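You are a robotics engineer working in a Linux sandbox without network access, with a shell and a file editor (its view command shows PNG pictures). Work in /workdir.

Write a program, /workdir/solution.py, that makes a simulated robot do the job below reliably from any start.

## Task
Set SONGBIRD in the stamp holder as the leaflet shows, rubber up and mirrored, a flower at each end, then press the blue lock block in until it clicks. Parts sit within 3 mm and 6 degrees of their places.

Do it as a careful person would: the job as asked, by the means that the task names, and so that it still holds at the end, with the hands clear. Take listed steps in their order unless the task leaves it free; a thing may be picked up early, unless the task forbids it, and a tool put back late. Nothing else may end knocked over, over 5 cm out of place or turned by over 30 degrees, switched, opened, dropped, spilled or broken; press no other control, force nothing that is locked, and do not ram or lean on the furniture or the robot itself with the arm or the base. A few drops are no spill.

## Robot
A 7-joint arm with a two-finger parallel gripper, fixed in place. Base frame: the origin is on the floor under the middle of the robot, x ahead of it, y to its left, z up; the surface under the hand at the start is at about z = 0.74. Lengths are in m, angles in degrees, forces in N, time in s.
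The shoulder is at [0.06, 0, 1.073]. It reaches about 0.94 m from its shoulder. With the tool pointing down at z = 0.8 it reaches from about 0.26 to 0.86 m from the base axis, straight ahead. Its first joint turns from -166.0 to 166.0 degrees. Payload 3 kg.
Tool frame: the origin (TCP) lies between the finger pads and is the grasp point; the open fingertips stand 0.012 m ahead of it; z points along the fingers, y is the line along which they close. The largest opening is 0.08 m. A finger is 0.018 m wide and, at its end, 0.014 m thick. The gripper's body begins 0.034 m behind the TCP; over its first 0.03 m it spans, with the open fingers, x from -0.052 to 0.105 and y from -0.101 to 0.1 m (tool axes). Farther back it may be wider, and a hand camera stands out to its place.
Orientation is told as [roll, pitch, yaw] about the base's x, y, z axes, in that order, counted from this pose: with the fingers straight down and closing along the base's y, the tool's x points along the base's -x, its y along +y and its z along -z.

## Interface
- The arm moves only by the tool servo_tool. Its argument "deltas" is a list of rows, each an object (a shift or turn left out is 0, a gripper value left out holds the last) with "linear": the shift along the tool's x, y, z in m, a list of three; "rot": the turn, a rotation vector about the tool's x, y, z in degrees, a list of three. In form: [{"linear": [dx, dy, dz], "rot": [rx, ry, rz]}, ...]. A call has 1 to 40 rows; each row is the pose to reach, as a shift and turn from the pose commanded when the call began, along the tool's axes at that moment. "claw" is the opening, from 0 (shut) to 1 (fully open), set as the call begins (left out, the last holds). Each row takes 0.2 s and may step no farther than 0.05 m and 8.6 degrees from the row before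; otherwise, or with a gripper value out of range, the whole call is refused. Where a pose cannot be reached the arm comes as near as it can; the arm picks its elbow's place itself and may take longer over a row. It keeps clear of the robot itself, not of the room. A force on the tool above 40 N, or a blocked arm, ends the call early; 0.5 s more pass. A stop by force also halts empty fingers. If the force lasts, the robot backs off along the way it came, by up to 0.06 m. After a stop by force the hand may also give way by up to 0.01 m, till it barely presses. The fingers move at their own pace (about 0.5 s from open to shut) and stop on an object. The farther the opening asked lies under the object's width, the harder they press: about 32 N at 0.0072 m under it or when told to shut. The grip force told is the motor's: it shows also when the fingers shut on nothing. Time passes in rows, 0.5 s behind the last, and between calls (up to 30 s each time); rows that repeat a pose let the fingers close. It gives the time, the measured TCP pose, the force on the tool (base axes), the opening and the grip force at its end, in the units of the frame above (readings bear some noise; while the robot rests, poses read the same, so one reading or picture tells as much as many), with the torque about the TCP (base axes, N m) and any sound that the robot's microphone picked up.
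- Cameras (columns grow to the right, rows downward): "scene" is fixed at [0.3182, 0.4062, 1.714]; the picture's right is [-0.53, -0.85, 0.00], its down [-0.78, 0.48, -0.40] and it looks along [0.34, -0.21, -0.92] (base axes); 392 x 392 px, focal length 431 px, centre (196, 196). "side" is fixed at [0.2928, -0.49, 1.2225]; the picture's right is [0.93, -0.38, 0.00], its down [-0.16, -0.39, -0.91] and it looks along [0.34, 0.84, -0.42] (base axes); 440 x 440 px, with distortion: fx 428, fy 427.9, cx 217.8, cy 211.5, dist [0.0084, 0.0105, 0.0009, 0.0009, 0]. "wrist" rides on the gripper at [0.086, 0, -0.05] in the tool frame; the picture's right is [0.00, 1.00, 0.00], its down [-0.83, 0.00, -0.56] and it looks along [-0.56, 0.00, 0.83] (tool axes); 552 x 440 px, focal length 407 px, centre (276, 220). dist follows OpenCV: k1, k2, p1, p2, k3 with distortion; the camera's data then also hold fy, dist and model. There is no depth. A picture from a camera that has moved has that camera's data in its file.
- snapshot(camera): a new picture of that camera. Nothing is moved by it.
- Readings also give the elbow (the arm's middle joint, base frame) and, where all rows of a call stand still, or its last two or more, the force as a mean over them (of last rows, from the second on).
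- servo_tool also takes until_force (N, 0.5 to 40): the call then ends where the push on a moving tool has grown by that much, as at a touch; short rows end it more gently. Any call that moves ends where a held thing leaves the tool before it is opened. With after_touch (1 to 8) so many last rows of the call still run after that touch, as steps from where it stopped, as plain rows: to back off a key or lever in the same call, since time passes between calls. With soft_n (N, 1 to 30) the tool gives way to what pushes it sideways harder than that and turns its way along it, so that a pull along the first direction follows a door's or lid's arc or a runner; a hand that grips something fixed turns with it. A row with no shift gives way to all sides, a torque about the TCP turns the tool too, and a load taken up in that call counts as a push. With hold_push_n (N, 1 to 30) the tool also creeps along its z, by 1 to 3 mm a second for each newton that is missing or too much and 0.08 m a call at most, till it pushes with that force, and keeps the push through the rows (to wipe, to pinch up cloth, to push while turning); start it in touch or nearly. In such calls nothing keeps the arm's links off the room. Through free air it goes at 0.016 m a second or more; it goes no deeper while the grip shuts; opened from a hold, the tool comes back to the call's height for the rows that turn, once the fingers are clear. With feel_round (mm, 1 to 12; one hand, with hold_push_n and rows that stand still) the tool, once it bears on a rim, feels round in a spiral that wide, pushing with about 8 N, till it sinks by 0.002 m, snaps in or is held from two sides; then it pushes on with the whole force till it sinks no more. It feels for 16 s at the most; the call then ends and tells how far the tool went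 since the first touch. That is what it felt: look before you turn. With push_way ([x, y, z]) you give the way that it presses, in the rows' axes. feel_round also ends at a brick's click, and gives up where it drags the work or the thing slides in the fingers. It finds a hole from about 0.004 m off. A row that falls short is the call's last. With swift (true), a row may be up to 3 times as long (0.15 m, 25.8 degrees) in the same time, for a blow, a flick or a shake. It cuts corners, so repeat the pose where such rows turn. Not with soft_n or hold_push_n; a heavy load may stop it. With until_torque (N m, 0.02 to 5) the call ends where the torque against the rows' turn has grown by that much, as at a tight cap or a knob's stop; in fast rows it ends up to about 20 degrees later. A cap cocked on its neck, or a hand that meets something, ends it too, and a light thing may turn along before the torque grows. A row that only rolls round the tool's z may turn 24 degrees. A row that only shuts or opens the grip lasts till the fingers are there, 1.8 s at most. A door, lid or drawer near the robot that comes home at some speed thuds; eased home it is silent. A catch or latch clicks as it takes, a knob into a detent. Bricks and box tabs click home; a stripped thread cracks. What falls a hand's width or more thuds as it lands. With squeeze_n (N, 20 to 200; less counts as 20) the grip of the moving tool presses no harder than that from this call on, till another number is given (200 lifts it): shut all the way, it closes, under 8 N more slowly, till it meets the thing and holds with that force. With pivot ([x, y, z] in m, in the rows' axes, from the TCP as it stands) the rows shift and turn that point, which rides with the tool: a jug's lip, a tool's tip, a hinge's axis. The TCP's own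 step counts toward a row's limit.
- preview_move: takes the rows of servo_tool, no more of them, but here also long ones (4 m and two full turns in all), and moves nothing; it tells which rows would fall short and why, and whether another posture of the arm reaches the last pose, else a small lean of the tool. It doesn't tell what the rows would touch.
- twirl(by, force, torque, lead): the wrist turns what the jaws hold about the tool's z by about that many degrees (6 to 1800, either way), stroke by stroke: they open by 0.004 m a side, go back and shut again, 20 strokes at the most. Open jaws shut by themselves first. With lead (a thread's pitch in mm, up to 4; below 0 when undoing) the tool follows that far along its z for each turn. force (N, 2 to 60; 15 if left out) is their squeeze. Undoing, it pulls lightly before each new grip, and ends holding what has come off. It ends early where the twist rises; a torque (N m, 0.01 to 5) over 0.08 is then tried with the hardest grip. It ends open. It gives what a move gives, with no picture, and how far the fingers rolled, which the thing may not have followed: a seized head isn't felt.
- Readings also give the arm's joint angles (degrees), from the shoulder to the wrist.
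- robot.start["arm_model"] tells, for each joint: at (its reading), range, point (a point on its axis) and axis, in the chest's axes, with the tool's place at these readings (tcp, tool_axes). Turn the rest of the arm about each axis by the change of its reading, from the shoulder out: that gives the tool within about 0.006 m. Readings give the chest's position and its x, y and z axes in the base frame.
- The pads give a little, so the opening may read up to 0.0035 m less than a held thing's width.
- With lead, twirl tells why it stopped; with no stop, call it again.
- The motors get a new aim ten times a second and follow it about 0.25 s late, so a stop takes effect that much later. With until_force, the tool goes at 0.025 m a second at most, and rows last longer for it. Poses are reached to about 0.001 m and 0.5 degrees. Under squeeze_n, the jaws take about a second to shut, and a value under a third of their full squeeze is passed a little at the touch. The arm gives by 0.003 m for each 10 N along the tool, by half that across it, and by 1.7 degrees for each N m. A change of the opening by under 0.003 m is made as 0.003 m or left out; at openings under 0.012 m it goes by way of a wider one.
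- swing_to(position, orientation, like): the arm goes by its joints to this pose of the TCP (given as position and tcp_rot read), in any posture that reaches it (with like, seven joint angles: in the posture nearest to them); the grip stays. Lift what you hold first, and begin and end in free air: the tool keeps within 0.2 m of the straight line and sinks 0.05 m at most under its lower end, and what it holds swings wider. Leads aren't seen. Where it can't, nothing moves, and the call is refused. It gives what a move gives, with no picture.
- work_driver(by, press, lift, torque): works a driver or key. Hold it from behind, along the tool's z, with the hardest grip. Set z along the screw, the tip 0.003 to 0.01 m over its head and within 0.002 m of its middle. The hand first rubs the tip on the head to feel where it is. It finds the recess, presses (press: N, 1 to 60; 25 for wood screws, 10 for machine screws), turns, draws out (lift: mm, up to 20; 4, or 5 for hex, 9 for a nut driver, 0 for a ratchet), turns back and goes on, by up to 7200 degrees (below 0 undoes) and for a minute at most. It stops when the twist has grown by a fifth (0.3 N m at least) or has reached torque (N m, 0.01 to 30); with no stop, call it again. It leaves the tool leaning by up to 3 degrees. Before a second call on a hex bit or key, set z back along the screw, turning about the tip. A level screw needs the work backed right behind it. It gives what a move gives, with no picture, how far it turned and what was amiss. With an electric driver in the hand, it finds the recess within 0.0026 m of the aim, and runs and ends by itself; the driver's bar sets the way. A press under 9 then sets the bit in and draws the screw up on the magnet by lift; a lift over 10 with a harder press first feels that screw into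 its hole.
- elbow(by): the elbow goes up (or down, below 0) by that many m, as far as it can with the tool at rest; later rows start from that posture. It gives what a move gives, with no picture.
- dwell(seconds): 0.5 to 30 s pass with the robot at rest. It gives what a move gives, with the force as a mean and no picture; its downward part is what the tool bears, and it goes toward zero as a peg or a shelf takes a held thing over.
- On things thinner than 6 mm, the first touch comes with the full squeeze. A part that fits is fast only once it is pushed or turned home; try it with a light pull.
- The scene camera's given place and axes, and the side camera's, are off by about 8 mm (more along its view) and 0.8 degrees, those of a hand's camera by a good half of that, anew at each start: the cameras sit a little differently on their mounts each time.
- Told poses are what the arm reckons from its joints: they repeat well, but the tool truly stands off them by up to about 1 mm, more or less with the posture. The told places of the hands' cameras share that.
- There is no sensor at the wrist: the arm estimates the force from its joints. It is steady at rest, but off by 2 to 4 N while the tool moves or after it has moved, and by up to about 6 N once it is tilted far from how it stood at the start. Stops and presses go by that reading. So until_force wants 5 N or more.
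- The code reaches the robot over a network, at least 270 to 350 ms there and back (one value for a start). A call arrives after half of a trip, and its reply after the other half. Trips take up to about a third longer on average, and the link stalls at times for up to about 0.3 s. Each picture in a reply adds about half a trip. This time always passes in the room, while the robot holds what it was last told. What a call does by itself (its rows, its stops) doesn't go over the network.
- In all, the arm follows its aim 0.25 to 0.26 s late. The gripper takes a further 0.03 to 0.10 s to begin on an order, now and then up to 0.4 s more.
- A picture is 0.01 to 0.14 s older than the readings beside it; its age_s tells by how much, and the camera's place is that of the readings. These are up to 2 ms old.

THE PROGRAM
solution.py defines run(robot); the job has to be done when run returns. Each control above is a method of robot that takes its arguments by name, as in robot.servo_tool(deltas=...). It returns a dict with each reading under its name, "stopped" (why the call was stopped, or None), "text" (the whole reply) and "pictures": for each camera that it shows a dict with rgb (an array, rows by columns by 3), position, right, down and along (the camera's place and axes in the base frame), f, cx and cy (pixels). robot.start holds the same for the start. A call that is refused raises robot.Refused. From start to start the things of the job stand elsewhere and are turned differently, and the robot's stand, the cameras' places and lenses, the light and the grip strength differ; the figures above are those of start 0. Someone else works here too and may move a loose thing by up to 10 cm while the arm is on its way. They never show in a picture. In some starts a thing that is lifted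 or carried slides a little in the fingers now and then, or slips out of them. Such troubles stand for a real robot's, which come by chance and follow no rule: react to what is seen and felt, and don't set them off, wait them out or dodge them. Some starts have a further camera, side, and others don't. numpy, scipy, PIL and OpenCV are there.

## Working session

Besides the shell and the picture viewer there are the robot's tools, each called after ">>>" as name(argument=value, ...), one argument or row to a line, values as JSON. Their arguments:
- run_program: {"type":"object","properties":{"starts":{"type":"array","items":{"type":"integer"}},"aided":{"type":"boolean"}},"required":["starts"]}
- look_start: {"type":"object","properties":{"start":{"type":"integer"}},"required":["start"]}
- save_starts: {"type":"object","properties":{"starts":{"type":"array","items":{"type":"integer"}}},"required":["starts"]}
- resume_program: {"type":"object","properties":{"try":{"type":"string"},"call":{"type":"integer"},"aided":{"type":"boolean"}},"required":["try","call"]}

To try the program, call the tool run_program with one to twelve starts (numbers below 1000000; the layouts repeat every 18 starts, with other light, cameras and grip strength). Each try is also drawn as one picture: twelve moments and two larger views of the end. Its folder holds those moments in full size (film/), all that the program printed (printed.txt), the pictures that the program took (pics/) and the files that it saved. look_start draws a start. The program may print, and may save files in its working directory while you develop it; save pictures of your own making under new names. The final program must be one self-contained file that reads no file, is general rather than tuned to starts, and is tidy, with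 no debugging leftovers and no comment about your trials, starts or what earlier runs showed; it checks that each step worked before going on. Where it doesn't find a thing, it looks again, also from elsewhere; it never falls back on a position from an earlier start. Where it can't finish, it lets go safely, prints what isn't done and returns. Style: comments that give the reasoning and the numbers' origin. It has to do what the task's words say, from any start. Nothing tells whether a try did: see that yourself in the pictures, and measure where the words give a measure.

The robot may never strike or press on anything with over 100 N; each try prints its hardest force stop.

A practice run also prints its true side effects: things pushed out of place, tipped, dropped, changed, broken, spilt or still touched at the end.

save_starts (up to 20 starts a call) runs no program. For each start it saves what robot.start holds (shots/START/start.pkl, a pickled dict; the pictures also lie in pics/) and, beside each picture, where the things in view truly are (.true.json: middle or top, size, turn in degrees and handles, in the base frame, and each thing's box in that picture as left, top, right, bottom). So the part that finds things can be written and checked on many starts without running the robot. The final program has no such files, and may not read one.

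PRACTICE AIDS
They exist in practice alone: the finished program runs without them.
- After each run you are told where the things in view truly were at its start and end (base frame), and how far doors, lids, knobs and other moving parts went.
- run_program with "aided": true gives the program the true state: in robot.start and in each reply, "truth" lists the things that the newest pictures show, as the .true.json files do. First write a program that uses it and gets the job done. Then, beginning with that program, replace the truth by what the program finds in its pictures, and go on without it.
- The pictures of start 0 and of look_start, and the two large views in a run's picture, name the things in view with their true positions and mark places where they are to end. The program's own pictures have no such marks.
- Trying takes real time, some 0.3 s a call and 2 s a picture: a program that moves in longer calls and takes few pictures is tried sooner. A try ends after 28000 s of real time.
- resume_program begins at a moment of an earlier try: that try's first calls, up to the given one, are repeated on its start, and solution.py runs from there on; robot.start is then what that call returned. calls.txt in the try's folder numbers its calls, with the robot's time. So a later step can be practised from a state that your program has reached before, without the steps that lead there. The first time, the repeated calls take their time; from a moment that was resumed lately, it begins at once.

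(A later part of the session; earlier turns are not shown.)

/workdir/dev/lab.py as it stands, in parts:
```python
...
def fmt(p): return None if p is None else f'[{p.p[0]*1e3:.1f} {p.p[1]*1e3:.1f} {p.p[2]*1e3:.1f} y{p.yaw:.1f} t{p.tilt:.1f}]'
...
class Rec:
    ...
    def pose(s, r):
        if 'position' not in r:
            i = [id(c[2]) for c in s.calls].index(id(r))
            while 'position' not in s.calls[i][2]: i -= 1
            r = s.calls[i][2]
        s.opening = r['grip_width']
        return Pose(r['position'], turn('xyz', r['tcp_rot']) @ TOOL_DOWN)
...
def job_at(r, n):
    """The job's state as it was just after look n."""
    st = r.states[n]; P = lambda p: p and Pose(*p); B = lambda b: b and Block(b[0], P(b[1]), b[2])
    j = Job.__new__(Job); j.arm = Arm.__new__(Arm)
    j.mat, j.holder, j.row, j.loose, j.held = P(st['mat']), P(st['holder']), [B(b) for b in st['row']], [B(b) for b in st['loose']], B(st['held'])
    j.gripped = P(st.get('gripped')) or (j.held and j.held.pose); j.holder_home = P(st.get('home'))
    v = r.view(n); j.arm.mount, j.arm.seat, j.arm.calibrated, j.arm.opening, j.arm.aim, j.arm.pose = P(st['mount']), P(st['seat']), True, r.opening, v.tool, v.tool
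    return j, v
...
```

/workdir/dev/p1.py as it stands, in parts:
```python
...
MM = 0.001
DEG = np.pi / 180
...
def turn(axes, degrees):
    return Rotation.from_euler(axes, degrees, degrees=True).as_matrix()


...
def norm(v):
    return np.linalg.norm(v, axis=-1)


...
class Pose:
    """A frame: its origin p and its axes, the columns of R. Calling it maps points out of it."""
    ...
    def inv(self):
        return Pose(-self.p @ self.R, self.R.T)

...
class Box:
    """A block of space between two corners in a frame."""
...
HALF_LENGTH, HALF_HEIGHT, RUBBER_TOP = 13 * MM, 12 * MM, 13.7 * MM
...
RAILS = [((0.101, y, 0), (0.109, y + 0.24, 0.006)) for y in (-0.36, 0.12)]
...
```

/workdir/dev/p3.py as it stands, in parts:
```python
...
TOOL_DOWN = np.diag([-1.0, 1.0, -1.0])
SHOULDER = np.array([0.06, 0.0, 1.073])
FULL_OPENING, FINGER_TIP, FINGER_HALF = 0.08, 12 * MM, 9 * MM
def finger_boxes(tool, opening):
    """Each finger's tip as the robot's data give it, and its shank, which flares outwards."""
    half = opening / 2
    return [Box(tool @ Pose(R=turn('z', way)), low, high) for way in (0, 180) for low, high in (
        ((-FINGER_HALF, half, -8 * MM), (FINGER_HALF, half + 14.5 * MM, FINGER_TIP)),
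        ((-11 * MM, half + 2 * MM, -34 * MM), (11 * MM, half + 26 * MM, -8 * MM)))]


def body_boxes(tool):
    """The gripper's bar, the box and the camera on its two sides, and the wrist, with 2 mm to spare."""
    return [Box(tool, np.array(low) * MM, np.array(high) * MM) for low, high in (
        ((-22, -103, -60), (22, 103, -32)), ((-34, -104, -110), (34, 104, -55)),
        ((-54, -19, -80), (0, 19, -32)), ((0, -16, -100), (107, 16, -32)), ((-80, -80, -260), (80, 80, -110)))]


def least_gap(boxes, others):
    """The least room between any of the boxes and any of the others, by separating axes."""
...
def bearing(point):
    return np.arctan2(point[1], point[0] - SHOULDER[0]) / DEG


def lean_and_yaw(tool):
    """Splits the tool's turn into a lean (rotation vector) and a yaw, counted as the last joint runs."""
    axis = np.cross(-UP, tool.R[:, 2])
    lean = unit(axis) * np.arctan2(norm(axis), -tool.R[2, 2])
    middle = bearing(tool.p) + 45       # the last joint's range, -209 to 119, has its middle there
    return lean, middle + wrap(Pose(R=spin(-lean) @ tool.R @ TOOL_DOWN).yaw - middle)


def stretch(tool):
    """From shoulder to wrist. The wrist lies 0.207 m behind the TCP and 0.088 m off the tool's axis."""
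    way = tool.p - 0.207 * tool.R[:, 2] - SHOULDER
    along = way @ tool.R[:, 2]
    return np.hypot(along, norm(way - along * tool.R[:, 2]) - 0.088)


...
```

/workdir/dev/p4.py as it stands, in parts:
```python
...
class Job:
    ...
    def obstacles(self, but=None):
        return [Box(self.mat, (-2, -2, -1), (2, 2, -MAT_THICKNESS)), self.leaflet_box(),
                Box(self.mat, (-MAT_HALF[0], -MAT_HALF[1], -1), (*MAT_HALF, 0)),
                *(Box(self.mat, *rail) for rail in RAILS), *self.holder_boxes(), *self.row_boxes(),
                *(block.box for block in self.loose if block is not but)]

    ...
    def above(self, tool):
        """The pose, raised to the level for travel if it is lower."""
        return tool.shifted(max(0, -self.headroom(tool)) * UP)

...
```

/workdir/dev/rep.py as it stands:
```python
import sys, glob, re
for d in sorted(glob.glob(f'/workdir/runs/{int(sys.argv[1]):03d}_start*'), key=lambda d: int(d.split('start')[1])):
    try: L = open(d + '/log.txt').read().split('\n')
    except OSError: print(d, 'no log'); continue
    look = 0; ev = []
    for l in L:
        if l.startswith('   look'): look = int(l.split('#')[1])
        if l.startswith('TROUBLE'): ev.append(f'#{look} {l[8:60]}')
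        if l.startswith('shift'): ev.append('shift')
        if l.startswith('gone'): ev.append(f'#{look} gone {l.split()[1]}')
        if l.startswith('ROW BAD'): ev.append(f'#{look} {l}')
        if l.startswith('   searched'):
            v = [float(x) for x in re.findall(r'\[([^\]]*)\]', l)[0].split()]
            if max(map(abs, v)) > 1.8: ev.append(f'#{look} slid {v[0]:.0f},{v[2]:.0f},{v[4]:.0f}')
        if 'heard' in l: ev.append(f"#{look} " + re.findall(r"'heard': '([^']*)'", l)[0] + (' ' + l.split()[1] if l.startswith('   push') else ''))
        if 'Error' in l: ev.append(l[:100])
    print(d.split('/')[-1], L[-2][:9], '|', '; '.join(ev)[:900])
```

>>> run_program(
  starts=[17,19,20,21,22,24,25,26,27,28,29,30],
  aided=true,
)

```text
start 17: the program ran to its end; ended at 713 s after 426 calls; force stops 0; side effects: none; picture: runs/015_start17/film.png
truly, at the start (base frame, m): brass stamp holder middle [0.557, 0.097, 0.763], turned 106.0 degrees; flower block middle [0.619, 0.397, 0.762], turned 164.0 degrees; letter d block middle [0.691, 0.222, 0.762], turned 78.0 degrees; letter r block middle [0.622, -0.125, 0.762], turned 1.0 degrees; letter i block middle [0.723, 0.39, 0.762], turned -87.0 degrees; letter b block middle [0.808, 0.001, 0.762], turned 81.0 degrees; letter g block middle [0.8, -0.16, 0.762], turned -82.0 degrees; letter n block middle [0.632, 0.24, 0.762], turned 1.0 degrees; letter o block middle [0.671, -0.022, 0.762], turned 5.0 degrees; letter s block middle [0.693, 0.329, 0.762], turned -151.0 degrees; flower block middle [0.622, -0.18, 0.762], turned -139.0 degrees; blue lock block middle [0.735, -0.285, 0.761], turned 35.0 degrees
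truly, at the end (base frame, m): brass stamp holder middle [0.557, 0.097, 0.763], turned 106.0 degrees; flower block middle [0.571, 0.235, 0.757], turned 2.0 degrees; letter d block middle [0.577, 0.03, 0.78], turned 107.0 degrees; letter r block middle [0.571, 0.047, 0.78], turned 106.0 degrees; letter i block middle [0.567, 0.06, 0.78], turned 106.0 degrees; letter b block middle [0.564, 0.074, 0.78], turned 106.0 degrees; letter g block middle [0.558, 0.091, 0.78], turned 106.0 degrees; letter n block middle [0.553, 0.109, 0.78], turned 106.0 degrees; letter o block middle [0.549, 0.126, 0.78], turned 106.0 degrees; letter s block middle [0.543, 0.142, 0.78], turned 106.0 degrees; flower block middle [0.581, 0.014, 0.78], turned -74.0 degrees; blue lock block middle [0.735, -0.285, 0.761], turned 35.0 degrees; letter a block middle [0.643, 0.345, 0.762], turned -90.0 degrees; letter t block middle [0.723, 0.45, 0.762], turned -94.0 degrees
O is not where it was
a move was stopped: the arm fell short
flower slipped out of the fingers
a move was stopped: the arm fell short
a move was stopped: the arm fell short
a move was stopped: the arm fell short
a move was stopped: the arm fell short
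a move was stopped: the arm fell short
a move was stopped: the arm fell short
found no flower
None

start 19: the program ran to its end; ended at 341 s after 193 calls; force stops 0; side effects: none; picture: runs/015_start19/film.png
truly, at the start (base frame, m): brass stamp holder middle [0.586, 0.165, 0.762], turned 176.0 degrees; flower block middle [0.643, 0.455, 0.762], turned -93.0 degrees; letter d block middle [0.756, 0.329, 0.762], turned 133.0 degrees; letter r block middle [0.643, -0.055, 0.762], turned -91.0 degrees; letter i block middle [0.819, 0.431, 0.762], turned 31.0 degrees; letter b block middle [0.809, 0.008, 0.762], turned -81.0 degrees; letter g block middle [0.825, -0.12, 0.762], turned 99.0 degrees; letter n block middle [0.707, 0.276, 0.762], turned 53.0 degrees; letter o block middle [0.629, -0.016, 0.762], turned -63.0 degrees; letter s block middle [0.723, 0.38, 0.762], turned -94.0 degrees; flower block middle [0.629, -0.144, 0.762], turned 89.0 degrees; blue lock block middle [0.762, -0.247, 0.761], turned 74.0 degrees; letter e block middle [0.723, -0.04, 0.762], turned -89.0 degrees; word stamp project board middle [0.673, 0.17, 0.747], turned -90.0 degrees
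truly, at the end (base frame, m): brass stamp holder middle [0.62, 0.166, 0.763], turned 175.0 degrees; flower block middle [0.706, 0.159, 0.78], turned -5.0 degrees; letter d block middle [0.69, 0.16, 0.78], turned 175.0 degrees; letter r block middle [0.672, 0.162, 0.78], turned 175.0 degrees; letter i block middle [0.664, 0.285, 0.754], turned 4.0 degrees; letter b block middle [0.809, 0.008, 0.762], turned -81.0 degrees; letter g block middle [0.825, -0.12, 0.762], turned 99.0 degrees; letter n block middle [0.707, 0.276, 0.762], turned 53.0 degrees; letter o block middle [0.629, -0.016, 0.762], turned -63.0 degrees; letter s block middle [0.723, 0.38, 0.762], turned -94.0 degrees; flower block middle [0.629, -0.144, 0.762], turned 89.0 degrees; blue lock block middle [0.762, -0.247, 0.761], turned 74.0 degrees; letter a block middle [0.643, 0.395, 0.762], turned -90.0 degrees; letter t block middle [0.723, 0.5, 0.762], turned -94.0 degrees
I slipped out of the fingers
found no I
None

start 20: the program ran to its end; ended at 586 s after 336 calls; force stops 0; side effects: none; picture: runs/015_start20/film.png
truly, at the start (base frame, m): brass stamp holder middle [0.463, 0.403, 0.763], turned 141.0 degrees; flower block middle [0.324, 0.683, 0.762], turned 115.0 degrees; letter d block middle [0.514, 0.554, 0.762], turned 48.0 degrees; letter r block middle [0.667, 0.301, 0.762], turned -46.0 degrees; letter i block middle [0.421, 0.766, 0.762], turned -128.0 degrees; letter b block middle [0.638, 0.475, 0.762], turned 65.0 degrees; letter g block middle [0.755, 0.326, 0.762], turned -43.0 degrees; letter n block middle [0.457, 0.56, 0.762], turned -25.0 degrees; letter o block middle [0.642, 0.357, 0.762], turned 23.0 degrees; letter s block middle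 [0.451, 0.673, 0.762], turned 96.0 degrees; flower block middle [0.719, 0.283, 0.762], turned -71.0 degrees; blue lock block middle [0.86, 0.278, 0.761], turned -110.0 degrees; letter a block middle [0.349, 0.621, 0.762], turned -45.0 degrees
truly, at the end (base frame, m): brass stamp holder middle [0.463, 0.403, 0.763], turned 141.0 degrees; flower block middle [0.414, 0.443, 0.78], turned 141.0 degrees; letter d block middle [0.518, 0.358, 0.78], turned 141.0 degrees; letter r block middle [0.504, 0.369, 0.78], turned 141.0 degrees; letter i block middle [0.493, 0.378, 0.78], turned 141.0 degrees; letter b block middle [0.482, 0.387, 0.78], turned 141.0 degrees; letter g block middle [0.468, 0.398, 0.78], turned 141.0 degrees; letter n block middle [0.454, 0.41, 0.78], turned 141.0 degrees; letter o block middle [0.44, 0.421, 0.78], turned 141.0 degrees; letter s block middle [0.427, 0.433, 0.78], turned 141.0 degrees; flower block middle [0.53, 0.348, 0.78], turned -39.0 degrees; blue lock block middle [0.399, 0.455, 0.779], turned -39.0 degrees; word stamp project board middle [0.529, 0.482, 0.747], turned -45.0 degrees; letter a block middle [0.35, 0.621, 0.762], turned -45.0 degrees; letter e block middle [0.713, 0.369, 0.762], turned -44.0 degrees; letter t block middle [0.332, 0.752, 0.762], turned -49.0 degrees
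I slipped out of the fingers
N slipped out of the fingers
True

start 21: the program ran to its end; ended at 577 s after 351 calls; force stops 0; side effects: none; picture: runs/015_start21/film.png
truly, at the start (base frame, m): brass stamp holder middle [0.613, 0.127, 0.762], turned -23.0 degrees; flower block middle [0.718, 0.394, 0.762], turned -166.0 degrees; letter d block middle [0.772, 0.199, 0.762], turned 73.0 degrees; letter r block middle [0.693, -0.105, 0.762], turned -91.0 degrees; letter i block middle [0.773, 0.39, 0.762], turned -87.0 degrees; letter b block middle [0.74, 0.01, 0.762], turned 147.0 degrees; letter g block middle [0.799, -0.142, 0.762], turned -157.0 degrees; letter n block middle [0.721, 0.25, 0.762], turned 18.0 degrees; letter o block middle [0.678, -0.016, 0.762], turned 31.0 degrees; letter s block middle [0.773, 0.33, 0.762], turned -94.0 degrees; flower block middle [0.722, -0.17, 0.762], turned -50.0 degrees; blue lock block middle [0.807, -0.277, 0.761], turned -15.0 degrees
truly, at the end (base frame, m): brass stamp holder middle [0.613, 0.127, 0.762], turned -23.0 degrees; flower block middle [0.533, 0.161, 0.778], turned 157.0 degrees; letter d block middle [0.548, 0.154, 0.778], turned -23.0 degrees; letter r block middle [0.564, 0.147, 0.778], turned -23.0 degrees; letter i block middle [0.578, 0.142, 0.779], turned -23.0 degrees; letter b block middle [0.591, 0.137, 0.779], turned -23.0 degrees; letter g block middle [0.607, 0.129, 0.779], turned -23.0 degrees; letter n block middle [0.624, 0.123, 0.779], turned -23.0 degrees; letter o block middle [0.64, 0.116, 0.779], turned -23.0 degrees; letter s block middle [0.656, 0.109, 0.78], turned -23.0 degrees; flower block middle [0.671, 0.102, 0.78], turned -23.0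 degrees; blue lock block middle [0.689, 0.095, 0.779], turned -23.0 degrees; word stamp project board middle [0.723, 0.12, 0.747], turned -90.0 degrees; letter e block middle [0.773, -0.09, 0.762], turned -89.0 degrees; letter a block middle [0.693, 0.345, 0.762], turned -90.0 degrees; word stamp leaflet middle [0.995, 0.158, 0.873], turned -89.0 degrees
the views of the holder do not agree
the fingers did not close on flower
True

start 22: the program ran to its end; ended at 592 s after 345 calls; force stops 0; side effects: none; picture: runs/015_start22/film.png
truly, at the start (base frame, m): brass stamp holder middle [0.478, 0.34, 0.762], turned -119.0 degrees; flower block middle [0.384, 0.639, 0.762], turned -21.0 degrees; letter d block middle [0.552, 0.526, 0.762], turned -21.0 degrees; letter r block middle [0.772, 0.249, 0.762], turned -95.0 degrees; letter i block middle [0.477, 0.651, 0.762], turned -62.0 degrees; letter b block middle [0.715, 0.365, 0.762], turned 82.0 degrees; letter g block middle [0.856, 0.265, 0.762], turned 152.0 degrees; letter n block middle [0.501, 0.555, 0.762], turned -66.0 degrees; letter o block middle [0.646, 0.325, 0.762], turned -121.0 degrees; letter s block middle [0.517, 0.615, 0.762], turned 103.0 degrees; flower block middle [0.783, 0.19, 0.762], turned -43.0 degrees; blue lock block middle [0.871, 0.214, 0.761], turned -45.0 degrees
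truly, at the end (base frame, m): brass stamp holder middle [0.455, 0.318, 0.76], turned -124.0 degrees; flower block middle [0.502, 0.389, 0.783], turned 56.0 degrees; letter d block middle [0.493, 0.376, 0.782], turned -124.0 degrees; letter r block middle [0.483, 0.361, 0.781], turned -124.0 degrees; letter i block middle [0.475, 0.349, 0.78], turned -124.0 degrees; letter b block middle [0.467, 0.337, 0.779], turned -124.0 degrees; letter g block middle [0.457, 0.322, 0.778], turned -124.0 degrees; letter n block middle [0.448, 0.308, 0.777], turned -124.0 degrees; letter o block middle [0.437, 0.293, 0.776], turned -124.0 degrees; letter s block middle [0.427, 0.278, 0.774], turned -124.0 degrees; flower block middle [0.419, 0.265, 0.774], turned -124.0 degrees; blue lock block middle [0.408, 0.249, 0.772], turned -124.0 degrees; letter a block middle [0.424, 0.552, 0.762], turned -45.0 degrees; word stamp project board middle [0.604, 0.413, 0.747], turned -45.0 degrees; letter t block middle [0.407, 0.683, 0.762], turned -49.0 degrees; letter e block middle [0.787, 0.299, 0.762], turned -44.0 degrees
True

start 24: the program ran to its end; ended at 201 s after 115 calls; force stops 0; side effects: none; picture: runs/015_start24/film.png
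truly, at the start (base frame, m): brass stamp holder middle [0.567, 0.25, 0.763], turned 43.0 degrees; flower block middle [0.64, 0.49, 0.762], turned -33.0 degrees; letter d block middle [0.759, 0.292, 0.762], turned 77.0 degrees; letter r block middle [0.67, -0.026, 0.762], turned 44.0 degrees; letter i block middle [0.808, 0.464, 0.762], turned 41.0 degrees; letter b block middle [0.742, 0.084, 0.762], turned -123.0 degrees; letter g block middle [0.797, -0.088, 0.762], turned -137.0 degrees; letter n block middle [0.666, 0.384, 0.762], turned 96.0 degrees; letter o block middle [0.63, 0.091, 0.762], turned 39.0 degrees; letter s block middle [0.711, 0.431, 0.762], turned -93.0 degrees; flower block middle [0.653, -0.12, 0.762], turned 99.0 degrees; blue lock block middle [0.768, -0.171, 0.761], turned -123.0 degrees
truly, at the end (base frame, m): brass stamp holder middle [0.567, 0.249, 0.763], turned 43.0 degrees; flower block middle [0.64, 0.49, 0.762], turned -33.0 degrees; letter d block middle [0.515, 0.201, 0.78], turned 43.0 degrees; letter r block middle [0.528, 0.213, 0.78], turned 43.0 degrees; letter i block middle [0.808, 0.464, 0.762], turned 41.0 degrees; letter b block middle [0.742, 0.084, 0.762], turned -123.0 degrees; letter g block middle [0.797, -0.088, 0.762], turned -137.0 degrees; letter n block middle [0.666, 0.384, 0.762], turned 96.0 degrees; letter o block middle [0.63, 0.091, 0.762], turned 39.0 degrees; letter s block middle [0.711, 0.431, 0.762], turned -93.0 degrees; flower block middle [0.504, 0.19, 0.78], turned 43.0 degrees; blue lock block middle [0.768, -0.171, 0.761], turned -123.0 degrees; letter t block middle [0.708, 0.551, 0.762], turned -93.0 degrees; letter a block middle [0.63, 0.444, 0.762], turned -89.0 degrees; word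 stamp project board middle [0.666, 0.22, 0.747], turned -89.0 degrees; word stamp leaflet middle [0.945, 0.151, 0.873], turned -89.0 degrees
found no grip on I
None

start 25: the program ran to its end; ended at 251 s after 151 calls; force stops 0; side effects: none; picture: runs/015_start25/film.png
truly, at the start (base frame, m): brass stamp holder middle [0.526, 0.237, 0.762], turned 11.0 degrees; flower block middle [0.654, 0.491, 0.762], turned -46.0 degrees; letter d block middle [0.747, 0.342, 0.762], turned -165.0 degrees; letter r block middle [0.623, 0.027, 0.762], turned 39.0 degrees; letter i block middle [0.723, 0.49, 0.762], turned -87.0 degrees; letter b block middle [0.761, 0.138, 0.762], turned -6.0 degrees; letter g block middle [0.813, -0.059, 0.762], turned 48.0 degrees; letter n block middle [0.678, 0.338, 0.762], turned -122.0 degrees; letter o block middle [0.644, 0.102, 0.762], turned -51.0 degrees; letter s block middle [0.748, 0.435, 0.762], turned -85.0 degrees; flower block middle [0.664, -0.044, 0.762], turned 34.0 degrees; blue lock block middle [0.741, -0.157, 0.761], turned 32.0 degrees; letter a block middle [0.643, 0.445, 0.762], turned -90.0 degrees
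truly, at the end (base frame, m): brass stamp holder middle [0.526, 0.237, 0.762], turned 11.0 degrees; flower block middle [0.654, 0.491, 0.762], turned -46.0 degrees; letter d block middle [0.457, 0.223, 0.777], turned 11.0 degrees; letter r block middle [0.474, 0.227, 0.778], turned 11.0 degrees; letter i block middle [0.489, 0.229, 0.778], turned 11.0 degrees; letter b block middle [0.503, 0.233, 0.778], turned 11.0 degrees; letter g block middle [0.813, -0.059, 0.762], turned 48.0 degrees; letter n block middle [0.678, 0.338, 0.762], turned -122.0 degrees; letter o block middle [0.644, 0.102, 0.762], turned -51.0 degrees; letter s block middle [0.748, 0.435, 0.762], turned -85.0 degrees; flower block middle [0.441, 0.22, 0.777], turned 11.0 degrees; blue lock block middle [0.741, -0.157, 0.761], turned 32.0 degrees; letter a block middle [0.643, 0.445, 0.762], turned -90.0 degrees; word stamp project board middle [0.673, 0.22, 0.747], turned -90.0 degrees; letter t block middle [0.723, 0.55, 0.762], turned -94.0 degrees
found no grip on G
None

start 26: the program ran to its end; ended at 519 s after 310 calls; force stops 0; side effects: none; picture: runs/015_start26/film.png
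truly, at the start (base frame, m): brass stamp holder middle [0.551, 0.263, 0.762], turned 142.0 degrees; flower block middle [0.62, 0.525, 0.762], turned 82.0 degrees; letter d block middle [0.732, 0.318, 0.762], turned -57.0 degrees; letter r block middle [0.643, -0.005, 0.762], turned -91.0 degrees; letter i block middle [0.69, 0.495, 0.762], turned -50.0 degrees; letter b block middle [0.738, 0.181, 0.762], turned 70.0 degrees; letter g block middle [0.704, -0.039, 0.762], turned 60.0 degrees; letter n block middle [0.643, 0.385, 0.762], turned -93.0 degrees; letter o block middle [0.672, 0.043, 0.762], turned 37.0 degrees; letter s block middle [0.699, 0.418, 0.762], turned 28.0 degrees; flower block middle [0.646, -0.041, 0.762], turned -58.0 degrees; blue lock block middle [0.8, -0.072, 0.761], turned 169.0 degrees; letter a block middle [0.643, 0.445, 0.762], turned -90.0 degrees; word stamp project board middle [0.673, 0.22, 0.747], turned -90.0 degrees
truly, at the end (base frame, m): brass stamp holder middle [0.596, 0.263, 0.763], turned 132.0 degrees; flower block middle [0.654, 0.198, 0.78], turned 132.0 degrees; letter d block middle [0.643, 0.211, 0.78], turned 132.0 degrees; letter r block middle [0.631, 0.224, 0.78], turned 132.0 degrees; letter i block middle [0.622, 0.234, 0.78], turned 132.0 degrees; letter b block middle [0.612, 0.245, 0.78], turned 132.0 degrees; letter g block middle [0.6, 0.258, 0.78], turned 132.0 degrees; letter n block middle [0.589, 0.272, 0.78], turned 132.0 degrees; letter o block middle [0.576, 0.285, 0.78], turned 132.0 degrees; letter s block middle [0.565, 0.298, 0.78], turned 132.0 degrees; flower block middle [0.554, 0.31, 0.78], turned -48.0 degrees; blue lock block middle [0.541, 0.325, 0.779], turned 132.0 degrees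; word stamp project board middle [0.673, 0.22, 0.747], turned -90.0 degrees; letter e block middle [0.723, 0.01, 0.762], turned -89.0 degrees; letter a block middle [0.643, 0.445, 0.762], turned -90.0 degrees; word stamp leaflet middle [0.943, 0.22, 0.873], turned -90.0 degrees
True

start 27: the program ran to its end; ended at 569 s after 342 calls; force stops 0; side effects: none; picture: runs/015_start27/film.png
truly, at the start (base frame, m): brass stamp holder middle [0.541, 0.109, 0.762], turned 51.0 degrees; flower block middle [0.637, 0.434, 0.762], turned 19.0 degrees; letter d block middle [0.689, 0.282, 0.762], turned 144.0 degrees; letter r block middle [0.62, -0.069, 0.762], turned -136.0 degrees; letter i block middle [0.688, 0.423, 0.762], turned -164.0 degrees; letter b block middle [0.725, 0.002, 0.762], turned -108.0 degrees; letter g block middle [0.723, -0.178, 0.762], turned 23.0 degrees; letter n block middle [0.653, 0.274, 0.762], turned -4.0 degrees; letter o block middle [0.663, -0.051, 0.762], turned -165.0 degrees; letter s block middle [0.683, 0.325, 0.762], turned -79.0 degrees; flower block middle [0.667, -0.157, 0.762], turned 22.0 degrees; blue lock block middle [0.697, -0.28, 0.761], turned -70.0 degrees; word stamp project board middle [0.673, 0.12, 0.747], turned -90.0 degrees; letter e block middle [0.723, -0.09, 0.762], turned -89.0 degrees; letter a block middle [0.643, 0.345, 0.762], turned -90.0 degrees
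truly, at the end (base frame, m): brass stamp holder middle [0.541, 0.109, 0.762], turned 51.0 degrees; flower block middle [0.58, 0.159, 0.78], turned 51.0 degrees; letter d block middle [0.496, 0.055, 0.778], turned 51.0 degrees; letter r block middle [0.507, 0.069, 0.778], turned 51.0 degrees; letter i block middle [0.516, 0.08, 0.778], turned 51.0 degrees; letter b block middle [0.526, 0.091, 0.779], turned 51.0 degrees; letter g block middle [0.537, 0.105, 0.779], turned 51.0 degrees; letter n block middle [0.547, 0.119, 0.779], turned 51.0 degrees; letter o block middle [0.559, 0.132, 0.78], turned 51.0 degrees; letter s block middle [0.57, 0.146, 0.78], turned 51.0 degrees; flower block middle [0.486, 0.042, 0.778], turned 51.0 degrees; blue lock block middle [0.592, 0.174, 0.78], turned -129.0 degrees; word stamp project board middle [0.673, 0.12, 0.747], turned -90.0 degrees; letter e block middle [0.723, -0.09, 0.762], turned -89.0 degrees; letter a block middle [0.643, 0.345, 0.762], turned -90.0 degrees; word stamp leaflet middle [0.943, 0.12, 0.873], turned -90.0 degrees
B is not where it was
True

start 28: the program ran to its end; ended at 520 s after 320 calls; force stops 0; side effects: none; picture: runs/015_start28/film.png
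truly, at the start (base frame, m): brass stamp holder middle [0.536, 0.122, 0.763], turned -107.0 degrees; flower block middle [0.621, 0.428, 0.762], turned 10.0 degrees; letter d block middle [0.751, 0.255, 0.762], turned -85.0 degrees; letter r block middle [0.676, -0.108, 0.762], turned 3.0 degrees; letter i block middle [0.695, 0.407, 0.762], turned -150.0 degrees; letter b block middle [0.71, 0.04, 0.762], turned -26.0 degrees; letter g block middle [0.759, -0.151, 0.762], turned -152.0 degrees; letter n block middle [0.667, 0.235, 0.762], turned -153.0 degrees; letter o block middle [0.637, -0.071, 0.762], turned -170.0 degrees; letter s block middle [0.811, 0.301, 0.762], turned 4.0 degrees; flower block middle [0.622, -0.157, 0.762], turned 40.0 degrees; blue lock block middle [0.745, -0.201, 0.761], turned 44.0 degrees; letter e block middle [0.723, -0.09, 0.762], turned -89.0 degrees
truly, at the end (base frame, m): brass stamp holder middle [0.566, 0.122, 0.763], turned -108.0 degrees; flower block middle [0.593, 0.204, 0.78], turned 72.0 degrees; letter d block middle [0.588, 0.188, 0.78], turned -108.0 degrees; letter r block middle [0.582, 0.172, 0.78], turned -108.0 degrees; letter i block middle [0.578, 0.158, 0.78], turned -108.0 degrees; letter b block middle [0.573, 0.145, 0.78], turned -108.0 degrees; letter g block middle [0.568, 0.128, 0.78], turned -108.0 degrees; letter n block middle [0.563, 0.11, 0.78], turned -108.0 degrees; letter o block middle [0.557, 0.093, 0.78], turned -108.0 degrees; letter s block middle [0.552, 0.076, 0.78], turned -108.0 degrees; flower block middle [0.547, 0.061, 0.78], turned 72.0 degrees; blue lock block middle [0.541, 0.043, 0.779], turned 72.0 degrees; word stamp project board middle [0.673, 0.12, 0.747], turned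 -90.0 degrees; letter a block middle [0.643, 0.345, 0.762], turned -90.0 degrees; letter t block middle [0.723, 0.45, 0.762], turned -94.0 degrees; letter e block middle [0.723, -0.09, 0.762], turned -89.0 degrees
True

start 29: the program ran to its end; ended at 208 s after 116 calls; force stops 0; side effects: none; picture: runs/015_start29/film.png
truly, at the start (base frame, m): brass stamp holder middle [0.552, 0.277, 0.763], turned 112.0 degrees; flower block middle [0.643, 0.555, 0.762], turned -93.0 degrees; letter d block middle [0.771, 0.33, 0.762], turned -171.0 degrees; letter r block middle [0.659, 0.049, 0.762], turned -64.0 degrees; letter i block middle [0.735, 0.53, 0.762], turned -102.0 degrees; letter b block middle [0.81, 0.125, 0.762], turned -133.0 degrees; letter g block middle [0.812, -0.041, 0.762], turned 128.0 degrees; letter n block middle [0.658, 0.41, 0.762], turned -100.0 degrees; letter o block middle [0.635, 0.091, 0.762], turned 42.0 degrees; letter s block middle [0.715, 0.468, 0.762], turned 4.0 degrees; flower block middle [0.689, -0.01, 0.762], turned -78.0 degrees; blue lock block middle [0.721, -0.127, 0.761], turned -174.0 degrees; letter e block middle [0.723, 0.06, 0.762], turned -89.0 degrees; word stamp project board middle [0.673, 0.27, 0.747], turned -90.0 degrees
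truly, at the end (base frame, m): brass stamp holder middle [0.552, 0.277, 0.763], turned 112.0 degrees; flower block middle [0.643, 0.555, 0.762], turned -93.0 degrees; letter d block middle [0.578, 0.212, 0.78], turned 112.0 degrees; letter r block middle [0.571, 0.228, 0.78], turned 112.0 degrees; letter i block middle [0.735, 0.53, 0.762], turned -101.0 degrees; letter b block middle [0.81, 0.125, 0.762], turned -133.0 degrees; letter g block middle [0.812, -0.041, 0.762], turned 128.0 degrees; letter n block middle [0.658, 0.41, 0.762], turned -100.0 degrees; letter o block middle [0.635, 0.091, 0.762], turned 43.0 degrees; letter s block middle [0.715, 0.468, 0.762], turned 4.0 degrees; flower block middle [0.584, 0.196, 0.78], turned -68.0 degrees; blue lock block middle [0.721, -0.127, 0.761], turned -174.0 degrees; letter a block middle [0.643, 0.495, 0.762], turned -90.0 degrees; letter t block middle [0.723, 0.6, 0.762], turned -94.0 degrees; word stamp project board middle [0.673, 0.27, 0.747], turned -90.0 degrees; word stamp leaflet middle [0.951, 0.262, 0.873], turned -90.0 degrees
D is not where it was
found no grip on I
None

start 30: the program ran to its end; ended at 654 s after 387 calls; force stops 0; side effects: none; picture: runs/015_start30/film.png
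truly, at the start (base frame, m): brass stamp holder middle [0.52, 0.145, 0.762], turned 87.0 degrees; flower block middle [0.632, 0.46, 0.762], turned -92.0 degrees; letter d block middle [0.794, 0.247, 0.762], turned 105.0 degrees; letter r block middle [0.648, -0.068, 0.762], turned -17.0 degrees; letter i block middle [0.732, 0.441, 0.762], turned 145.0 degrees; letter b block middle [0.682, 0.002, 0.762], turned -79.0 degrees; letter g block middle [0.688, -0.159, 0.762], turned 128.0 degrees; letter n block middle [0.661, 0.34, 0.762], turned -134.0 degrees; letter o block middle [0.637, 0.01, 0.762], turned -88.0 degrees; letter s block middle [0.787, 0.36, 0.762], turned -96.0 degrees; flower block middle [0.639, -0.11, 0.762], turned -87.0 degrees; blue lock block middle [0.753, -0.24, 0.761], turned -119.0 degrees
truly, at the end (base frame, m): brass stamp holder middle [0.52, 0.146, 0.762], turned 87.0 degrees; flower block middle [0.514, 0.059, 0.779], turned -93.0 degrees; letter d block middle [0.514, 0.076, 0.779], turned 87.0 degrees; letter r block middle [0.516, 0.093, 0.779], turned 87.0 degrees; letter i block middle [0.516, 0.108, 0.779], turned 87.0 degrees; letter b block middle [0.517, 0.122, 0.779], turned 87.0 degrees; letter g block middle [0.518, 0.14, 0.779], turned 87.0 degrees; letter n block middle [0.519, 0.157, 0.779], turned 87.0 degrees; letter o block middle [0.519, 0.175, 0.779], turned 87.0 degrees; letter s block middle [0.52, 0.193, 0.779], turned 87.0 degrees; flower block middle [0.522, 0.209, 0.779], turned -93.0 degrees; blue lock block middle [0.523, 0.228, 0.779], turned -94.0 degrees; word stamp project board middle [0.665, 0.175, 0.747], turned -89.0 degrees; letter a block middle [0.633, 0.4, 0.762], turned -89.0 degrees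; letter e block middle [0.718, -0.034, 0.762], turned -88.0 degrees; word stamp leaflet middle [0.943, 0.17, 0.873], turned -90.0 degrees
D is not where it was
N slipped out of the fingers
S slipped out of the fingers
True
```

```bash
cd /workdir/dev; python3 rep.py 15
```

```text
015_start17 cpu 18.29 | #211 gone O; #211 O is not where it was; #216 a move was stopped: the arm fell short; #276 flower slipped out of the fingers; #300 a move was stopped: the arm fell short; #325 a move was stopped: the arm fell short; #332 a move was stopped: the arm fell short; #357 a move was stopped: the arm fell short; #364 a move was stopped: the arm fell short; #371 a move was stopped: the arm fell short; #426 found no flower
015_start19 cpu 10.35 | shift; #139 I slipped out of the fingers; #193 found no I
015_start20 cpu 16.74 | #100 I slipped out of the fingers; #189 N slipped out of the fingers; #326 snap 30
015_start21 cpu 18.27 | #15 the views of the holder do not agree; #265 the fingers did not close on flower; #341 snap 30
015_start22 cpu 16.30 | shift; #337 snap 15
015_start24 cpu 7.767 | #115 found no grip on I
015_start25 cpu 9.731 | #151 found no grip on G
015_start26 cpu 14.59 | shift; #300 snap 30
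015_start27 cpu 17.55 | #127 B is not where it was; #333 snap 22
015_start28 cpu 15.35 | shift; #311 snap 22
015_start29 cpu 7.726 | #57 gone D; #57 D is not where it was; #116 found no grip on I
015_start30 cpu 18.12 | #40 slid -0,3,-0; #55 D is not where it was; #197 slid 0,3,0; #209 N slipped out of the fingers; #266 slid -0,3,-0; #293 S slipped out of the fingers; #371 slid -0,-3,0; #379 snap 15
```

```bash
cd /workdir/dev; cat > t10.py <<'EOF'
from lab import *
for st, n, kind in ((24, 115, 'I'), (25, 151, 'G'), (29, 116, 'I')):
    r = Rec(15, st); j, v = job_at(r, n)
    b = [b for b in j.loose if b.kind == kind][0]
    print(st, kind, fmt(b.pose), 'in mat', fmt(j.mat.inv() @ b.pose), 'bearing', bearing(b.pose.p), 'dist', norm((b.pose.p - SHOULDER)[:2]), 'mat', fmt(j.mat))
    print('   near', [(o.kind, round(least_gap([b.box], [o.box]) / MM)) for o in j.loose if o is not b and least_gap([b.box], [o.box]) < .04], 'rail', round(least_gap([b.box], [Box(j.mat, *x) for x in RAILS]) / MM))
    for way in (0, 90, 180, 270):
        out = []
        for lean in (-40, -30, -20, -10, 0, 10, 20, 30, 40):
            width, depth = 2 * b.shape.half[[0, 1] if way % 180 else [1, 0]]
            height = 9 * MM + FINGER_TIP * np.cos(lean * DEG) + FINGER_HALF * abs(np.sin(lean * DEG)) - HALF_HEIGHT
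            tool = b.pose @ Pose(R=turn('z', way)) @ Pose([0, 0, height], turn('y', lean) @ TOOL_DOWN)
            ob = j.obstacles(but=b)
            out.append(f"{lean}:s{stretch(tool)*1e3:.0f},{stretch(j.above(tool))*1e3:.0f} y{lean_and_yaw(tool)[1] - bearing(tool.p) - 45:.0f} b{least_gap(body_boxes(tool), ob)/MM:.0f} f{least_gap(finger_boxes(tool, width + 4*MM), ob)/MM:.0f}")
        print('  ', way, ' | '.join(out))
EOF
python3 t10.py; grep -B8 -m2 "TROUBLE a move" ../runs/015_start17/log.txt | cut -c1-330; grep -E "^(calibrate|holder found|TROUBLE)" ../runs/015_start21/log.txt | cut -c1-200
```

```text
24 I [808.1 463.9 760.4 y-139.7 t0.0] in mat [145.9 242.5 12.1 y-140.5 t0.0] bearing 31.804306277207022 dist 0.8802497991110059 mat [665.4 219.5 748.3 y0.8 t0.0]
   near [] rail 24
   0 -40:s948,944 y143 b-108 f-1 | -30:s910,907 y143 b-74 f3 | -20:s871,868 y143 b-57 f4 | -10:s833,830 y143 b-46 f5 | 0:s798,794 y143 b-36 f6 | 10:s767,761 y143 b-23 f6 | 20:s740,733 y143 b-15 f6 | 30:s721,712 y143 b-9 f7 | 40:s709,698 y143 b-5 f7
   90 -40:s795,786 y-127 b-20 f9 | -30:s792,786 y-127 b-22 f9 | -20:s792,787 y-127 b-26 f9 | -10:s794,790 y-127 b-31 f9 | 0:s798,794 y-127 b-37 f8 | 10:s804,800 y-127 b-42 f7 | 20:s812,808 y-127 b-53 f6 | 30:s822,817 y-127 b-69 f5 | 40:s833,827 y-127 b-89 f3
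   180 -40:s709,692 y-37 b-20 f7 | -30:s721,710 y-37 b-9 f7 | -20:s740,733 y-37 b-15 f6 | -10:s767,761 y-37 b-21 f6 | 0:s798,794 y-37 b-27 f6 | 10:s833,830 y-37 b-40 f5 | 20:s871,868 y-37 b-57 f4 | 30:s910,907 y-37 b-74 f3 | 40:s948,945 y-37 b-108 f-1
   270 -40:s833,825 y53 b-89 f3 | -30:s822,816 y53 b-69 f5 | -20:s812,808 y53 b-53 f6 | -10:s804,800 y53 b-42 f7 | 0:s798,794 y53 b-37 f8 | 10:s794,790 y53 b-31 f9 | 20:s792,787 y53 b-26 f9 | 30:s792,787 y53 b-22 f9 | 40:s795,789 y53 b-18 f9
25 G [813.3 -58.9 761.1 y48.7 t0.0] in mat [142.1 -280.1 12.1 y48.7 t0.0] bearing -4.473253544005523 dist 0.755636719106141 mat [671.2 221.2 749.0 y-0.0 t0.0]
   near [] rail 17
   0 -40:s621,607 y8 b-21 f9 | -30:s629,619 y8 b-16 f8 | -20:s640,634 y8 b-21 f8 | -10:s656,650 y8 b-26 f7 | 0:s675,670 y8 b-32 f5 | 10:s696,692 y8 b-38 f6 | 20:s720,716 y8 b-51 f5 | 30:s745,741 y8 b-66 f4 | 40:s771,766 y8 b-89 f1
   90 -40:s798,793 y98 b-102 f4 | -30:s766,762 y98 b-70 f8 | -20:s734,730 y98 b-54 f9 | -10:s703,699 y98 b-41 f8 | 0:s675,670 y98 b-31 f9 | 10:s649,643 y98 b-19 f9 | 20:s629,621 y98 b-13 f9 | 30:s613,604 y98 b-8 f9 | 40:s602,591 y98 b-4 f9
   180 -40:s771,764 y-172 b-89 f1 | -30:s745,740 y-172 b-66 f4 | -20:s720,716 y-172 b-51 f5 | -10:s696,692 y-172 b-38 f6 | 0:s675,670 y-172 b-32 f5 | 10:s656,650 y-172 b-26 f7 | 20:s640,634 y-172 b-21 f8 | 30:s629,621 y-172 b-16 f8 | 40:s621,612 y-172 b-12 f9
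   270 -40:s602,585 y-82 b-24 f9 | -30:s613,602 y-82 b-24 f9 | -20:s629,621 y-82 b-13 f9 | -10:s649,643 y-82 b-19 f9 | 0:s675,670 y-82 b-25 f9 | 10:s703,699 y-82 b-36 f8 | 20:s734,730 y-82 b-54 f9 | 30:s766,762 y-82 b-70 f8 | 40:s798,794 y-82 b-102 f4
29 I [733.9 529.8 761.1 y78.8 t0.0] in mat [63.7 262.2 12.1 y78.8 t0.0] bearing 38.17162978066337 dist 0.8572035757617116 mat [670.2 267.6 749.0 y-0.0 t0.0]
   near [] rail 24
   0 -40:s704,690 y-4 b-20 f9 | -30:s715,706 y-4 b-9 f9 | -20:s731,724 y-4 b3 f9 | -10:s751,746 y-4 b15 f9 | 0:s775,771 y-4 b27 f7 | 10:s802,799 y-4 b19 f7 | 20:s832,828 y-4 b9 f8 | 30:s862,859 y-4 b-1 f8 | 40:s893,889 y-4 b-9 f9
   90 -40:s878,872 y86 b-44 f9 | -30:s851,847 y86 b-5 f9 | -20:s824,821 y86 b5 f9 | -10:s798,795 y86 b14 f9 | 0:s775,771 y86 b25 f9 | 10:s754,750 y86 b24 f9 | 20:s737,731 y86 b20 f9 | 30:s724,716 y86 b15 f9 | 40:s714,706 y86 b7 f9
   180 -40:s893,888 y176 b-20 f9 | -30:s862,858 y176 b-6 f8 | -20:s832,828 y176 b4 f8 | -10:s802,799 y176 b15 f7 | 0:s775,771 y176 b27 f7 | 10:s751,746 y176 b19 f9 | 20:s731,724 y176 b9 f9 | 30:s715,707 y176 b-1 f9 | 40:s704,694 y176 b-12 f9
   270 -40:s714,701 y-94 b-20 f9 | -30:s724,715 y-94 b-19 f9 | -20:s737,731 y-94 b-7 f9 | -10:s754,750 y-94 b10 f9 | 0:s775,771 y-94 b27 f9 | 10:s798,795 y-94 b28 f9 | 20:s824,821 y-94 b28 f9 | 30:s851,847 y-94 b-3 f9 | 40:s878,874 y-94 b-44 f9
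  row B [-0.1   0.18  0.5   0.15  0.02  0.24] [1. 1.] 0.75
  row G [-0.23  0.2   0.38 -0.06 -0.02  0.07] [1. 1.] 0.73
  row N [ 1.25 -0.03  1.07  0.02  0.03  0.11] [0.99 0.94] 0.69
scan 
===== O
firmness 17.2817681482543 [41.   17.28]
   move [731.1 -242.1 963.2 y104.4 t150.0]  err [-23.45  42.38   0.82  -2.5   -1.64  10.  ] t 349.9 F [0.3, 0.6, -0.2] w 0.0333 J [-164  -74   95   66   83  117   19]  {'out of reach, approached as far as the arm can': 'row 14 (row 14: joint 1 at its end (1 is at the shoulder); short by 0.023 m and 5.0 degrees)'}
   move [731.1 -242.1 963.2 y104.4 t150.0]  err [-21.95  42.18   1.22  -2.59  -1.67  10.1 ] t 350.9 F [0.8, 0.1, -0.4] w 0.0333 J [-164  -78   90   65   89  121   19]  {'out of reach, approached as far as the arm can': 'row 1 (row 1: joint 1 at its end (1 is at the shoulder); short by 0.024 m and 5.0 degrees)'}
TROUBLE a move was stopped: the arm fell short
--
scan E(-0.8,-0.1,0.2,0)
missing ['flower']
   move [783.0 -209.0 902.9 y-125.7 t150.0]  err [ 0.06 -0.16 -0.32  0.05  0.07 -0.01] t 483.3 F [0.4, 0.8, -0.1] w 0.0 J [-163  -83  102   44   47   92  -80]  
   look #300
scan E(-0.8,-0.1,0.2,0) lock(-0.2,-0.6,1.0,1)
missing ['flower']
   move [648.0 -284.6 902.9 y153.8 t150.0]  err [50.04 30.6  -0.52 -0.51 -6.7  29.49] t 486.6 F [1.5, 0.7, -0.7] w 0.0 J [-164  -83   95   59   65  106  -48]  {'out of reach, approached as far as the arm can': 'row 10 (row 10: joint 1 at its end (1 is at the shoulder); short by 0.007 m and 3.0 degrees)'}
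   move [648.0 -284.6 902.9 y153.8 t150.0]  err [47.44 29.8  -0.72 -0.59 -6.69 28.09] t 487.6 F [1.4, 0.8, -1.3] w 0.0 J [-164  -83   95   60   65  106  -48]  {'out of reach, approached as far as the arm can': 'row 1 (row 1: joint 1 at its end (1 is at the shoulder); short by 0.007 m and 3.0 degrees)'}
TROUBLE a move was stopped: the arm fell short
holder found [610.2 126.8 776.3 y-22.6 t1.2]
calibrate [610.8 127.8 775.3 y-22.6 t0.6] [ 1.57  0.47  0.68  0.01 -0.07 -0.03] [1.   0.99]
calibrate [610.8 128.2 774.6 y-22.7 t0.8] [ 1.43 -2.05  1.05 -0.41 -0.    0.02] [1.   0.99 1.  ]
calibrate [609.6 126.3 772.0 y-22.9 t1.0] [-1.58 -0.58  4.05  0.1   0.16  0.33] [1.   0.99 1.   0.82]
calibrate [611.5 127.1 774.3 y-23.4 t1.0] [ 3.16  0.73  1.74  0.01 -0.54  0.68] [1.   0.99 1.   1.   1.  ]
calibrate [611.7 127.5 775.4 y-23.0 t0.9] [ 4.59  2.24  0.92  0.19 -0.66  0.3 ] [1.   0.99 0.2  1.   0.96 0.98]
calibrate [611.6 127.5 775.1 y-22.9 t0.7] [ 4.19  2.04  1.07  0.19 -0.58  0.21] [1.   0.99 0.23 1.   1.   0.94 1.  ]
TROUBLE the views of the holder do not agree
holder found [610.6 126.9 776.2 y-22.6 t1.0]
calibrate [611.1 128.1 775.3 y-22.6 t0.6] [ 1.31  0.68  0.67  0.02 -0.03 -0.01] [1.   0.99]
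calibrate [611.1 127.6 774.5 y-22.7 t0.6] [ 1.36  0.67  1.62  0.06 -0.11  0.03] [1.   0.99 1.  ]
calibrate [610.9 126.7 773.6 y-23.3 t0.9] [ 0.58  1.3   2.78  0.22 -0.17  0.63] [1.   0.99 1.   0.84]
calibrate [611.8 127.3 774.3 y-23.3 t1.0] [ 2.73  1.18  1.83  0.05 -0.43  0.64] [1. 1. 1. 1. 1.]
calibrate [611.7 127.7 775.2 y-23.0 t1.0] [ 3.42  2.2   0.82  0.17 -0.46  0.34] [1.   0.99 1.   1.   1.   0.99]
calibrate [611.7 127.6 775.1 y-23.0 t0.8] [ 3.23  2.14  0.97  0.19 -0.42  0.31] [1.   0.99 1.   1.   1.   0.99 1.  ]
TROUBLE the fingers did not close on flower
```

```bash
cd /workdir/dev; python3 - <<'EOF'
from lab import *
T = pickle.load(open('truths.pkl', 'rb'))
print(type(T), list(T)[:20] if isinstance(T, dict) else len(T))
for k in sorted(T)[:18]:
    t = T[k]; t = t if isinstance(t, list) else list(t.values())
    mat = [x for x in t if 'board' in x['name']]; lf = [x for x in t if 'leaflet' in x['name']]
    if k == 0: print(lf, mat, sorted(set(x['name'] for x in t)))
    if mat and lf:
        M = Pose(mat[0]['centre'], turn('z', mat[0]['yaw'] + 90))
        print(k, fmt(M), M.inv()(lf[0]['centre']) / MM, lf[0]['yaw'] - mat[0]['yaw'], lf[0].get('size'), lf[0].get('tilt'))
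    else: print(k, len(mat), len(lf))
EOF
for s in 17 20 30; do grep -oE "J \[[^]]*\]" ../runs/015_start$s/log.txt | tr -d 'J[]' | awk 'NR%12==0{printf "%d,%d,%d ", $1,$2,$3}'; echo; done
```

```text
<class 'dict'> [0, 1, 2, 3, 4, 5, 6, 7, 8, 9, 10, 11, 12, 13, 14, 15, 16, 17]
[] [{'name': 'word stamp project board', 'centre': [0.673, 0.27, 0.747], 'size': [0.84, 0.31, 0.015], 'yaw': -90.0, 'tilt': 0, 'foot_top_z': [0.74, 0.755], 'box': [140, 177, 449, 421]}] ['blue lock block', 'brass stamp holder', 'flower block', 'letter a block', 'letter b block', 'letter d block', 'letter g block', 'letter i block', 'letter n block', 'letter o block', 'letter r block', 'letter s block', 'word stamp project board']
0 1 0
1 1 0
2 1 0
3 0 0
4 0 0
5 0 0
6 1 0
7 1 0
8 0 0
9 0 0
10 0 0
11 1 0
12 1 0
13 1 0
14 0 0
15 0 0
16 0 0
17 0 0
-26,29,8 -23,24,22 -32,30,32 -46,32,48 2,77,52 -49,28,52 -42,57,53 -54,42,59 -147,-70,120 -100,-57,115 -114,-32,130 -107,-46,103 -103,-57,108 -108,-82,111 -121,-56,98 -122,-78,100 -151,-81,92 -132,-78,90 -108,-86,96 -123,-77,85 11,63,46 -44,59,44 
28,47,-6 35,30,2 31,32,6 72,32,-31 67,70,-4 42,33,12 73,36,-30 52,31,-8 97,36,-45 87,57,-39 84,44,-38 68,53,-45 73,30,-24 69,32,-18 61,30,-21 36,75,-27 37,48,-15 59,28,-6 
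-10,56,8 -26,22,27 -14,56,36 -9,24,42 -32,27,36 2,39,25 -39,24,46 -23,36,24 -55,53,46 -15,27,49 -3,52,35 10,55,45 -56,30,60 -18,33,18 -16,28,52 -16,49,39 22,61,50 -37,41,54 -36,37,57 -49,60,42 -27,36,49 
```

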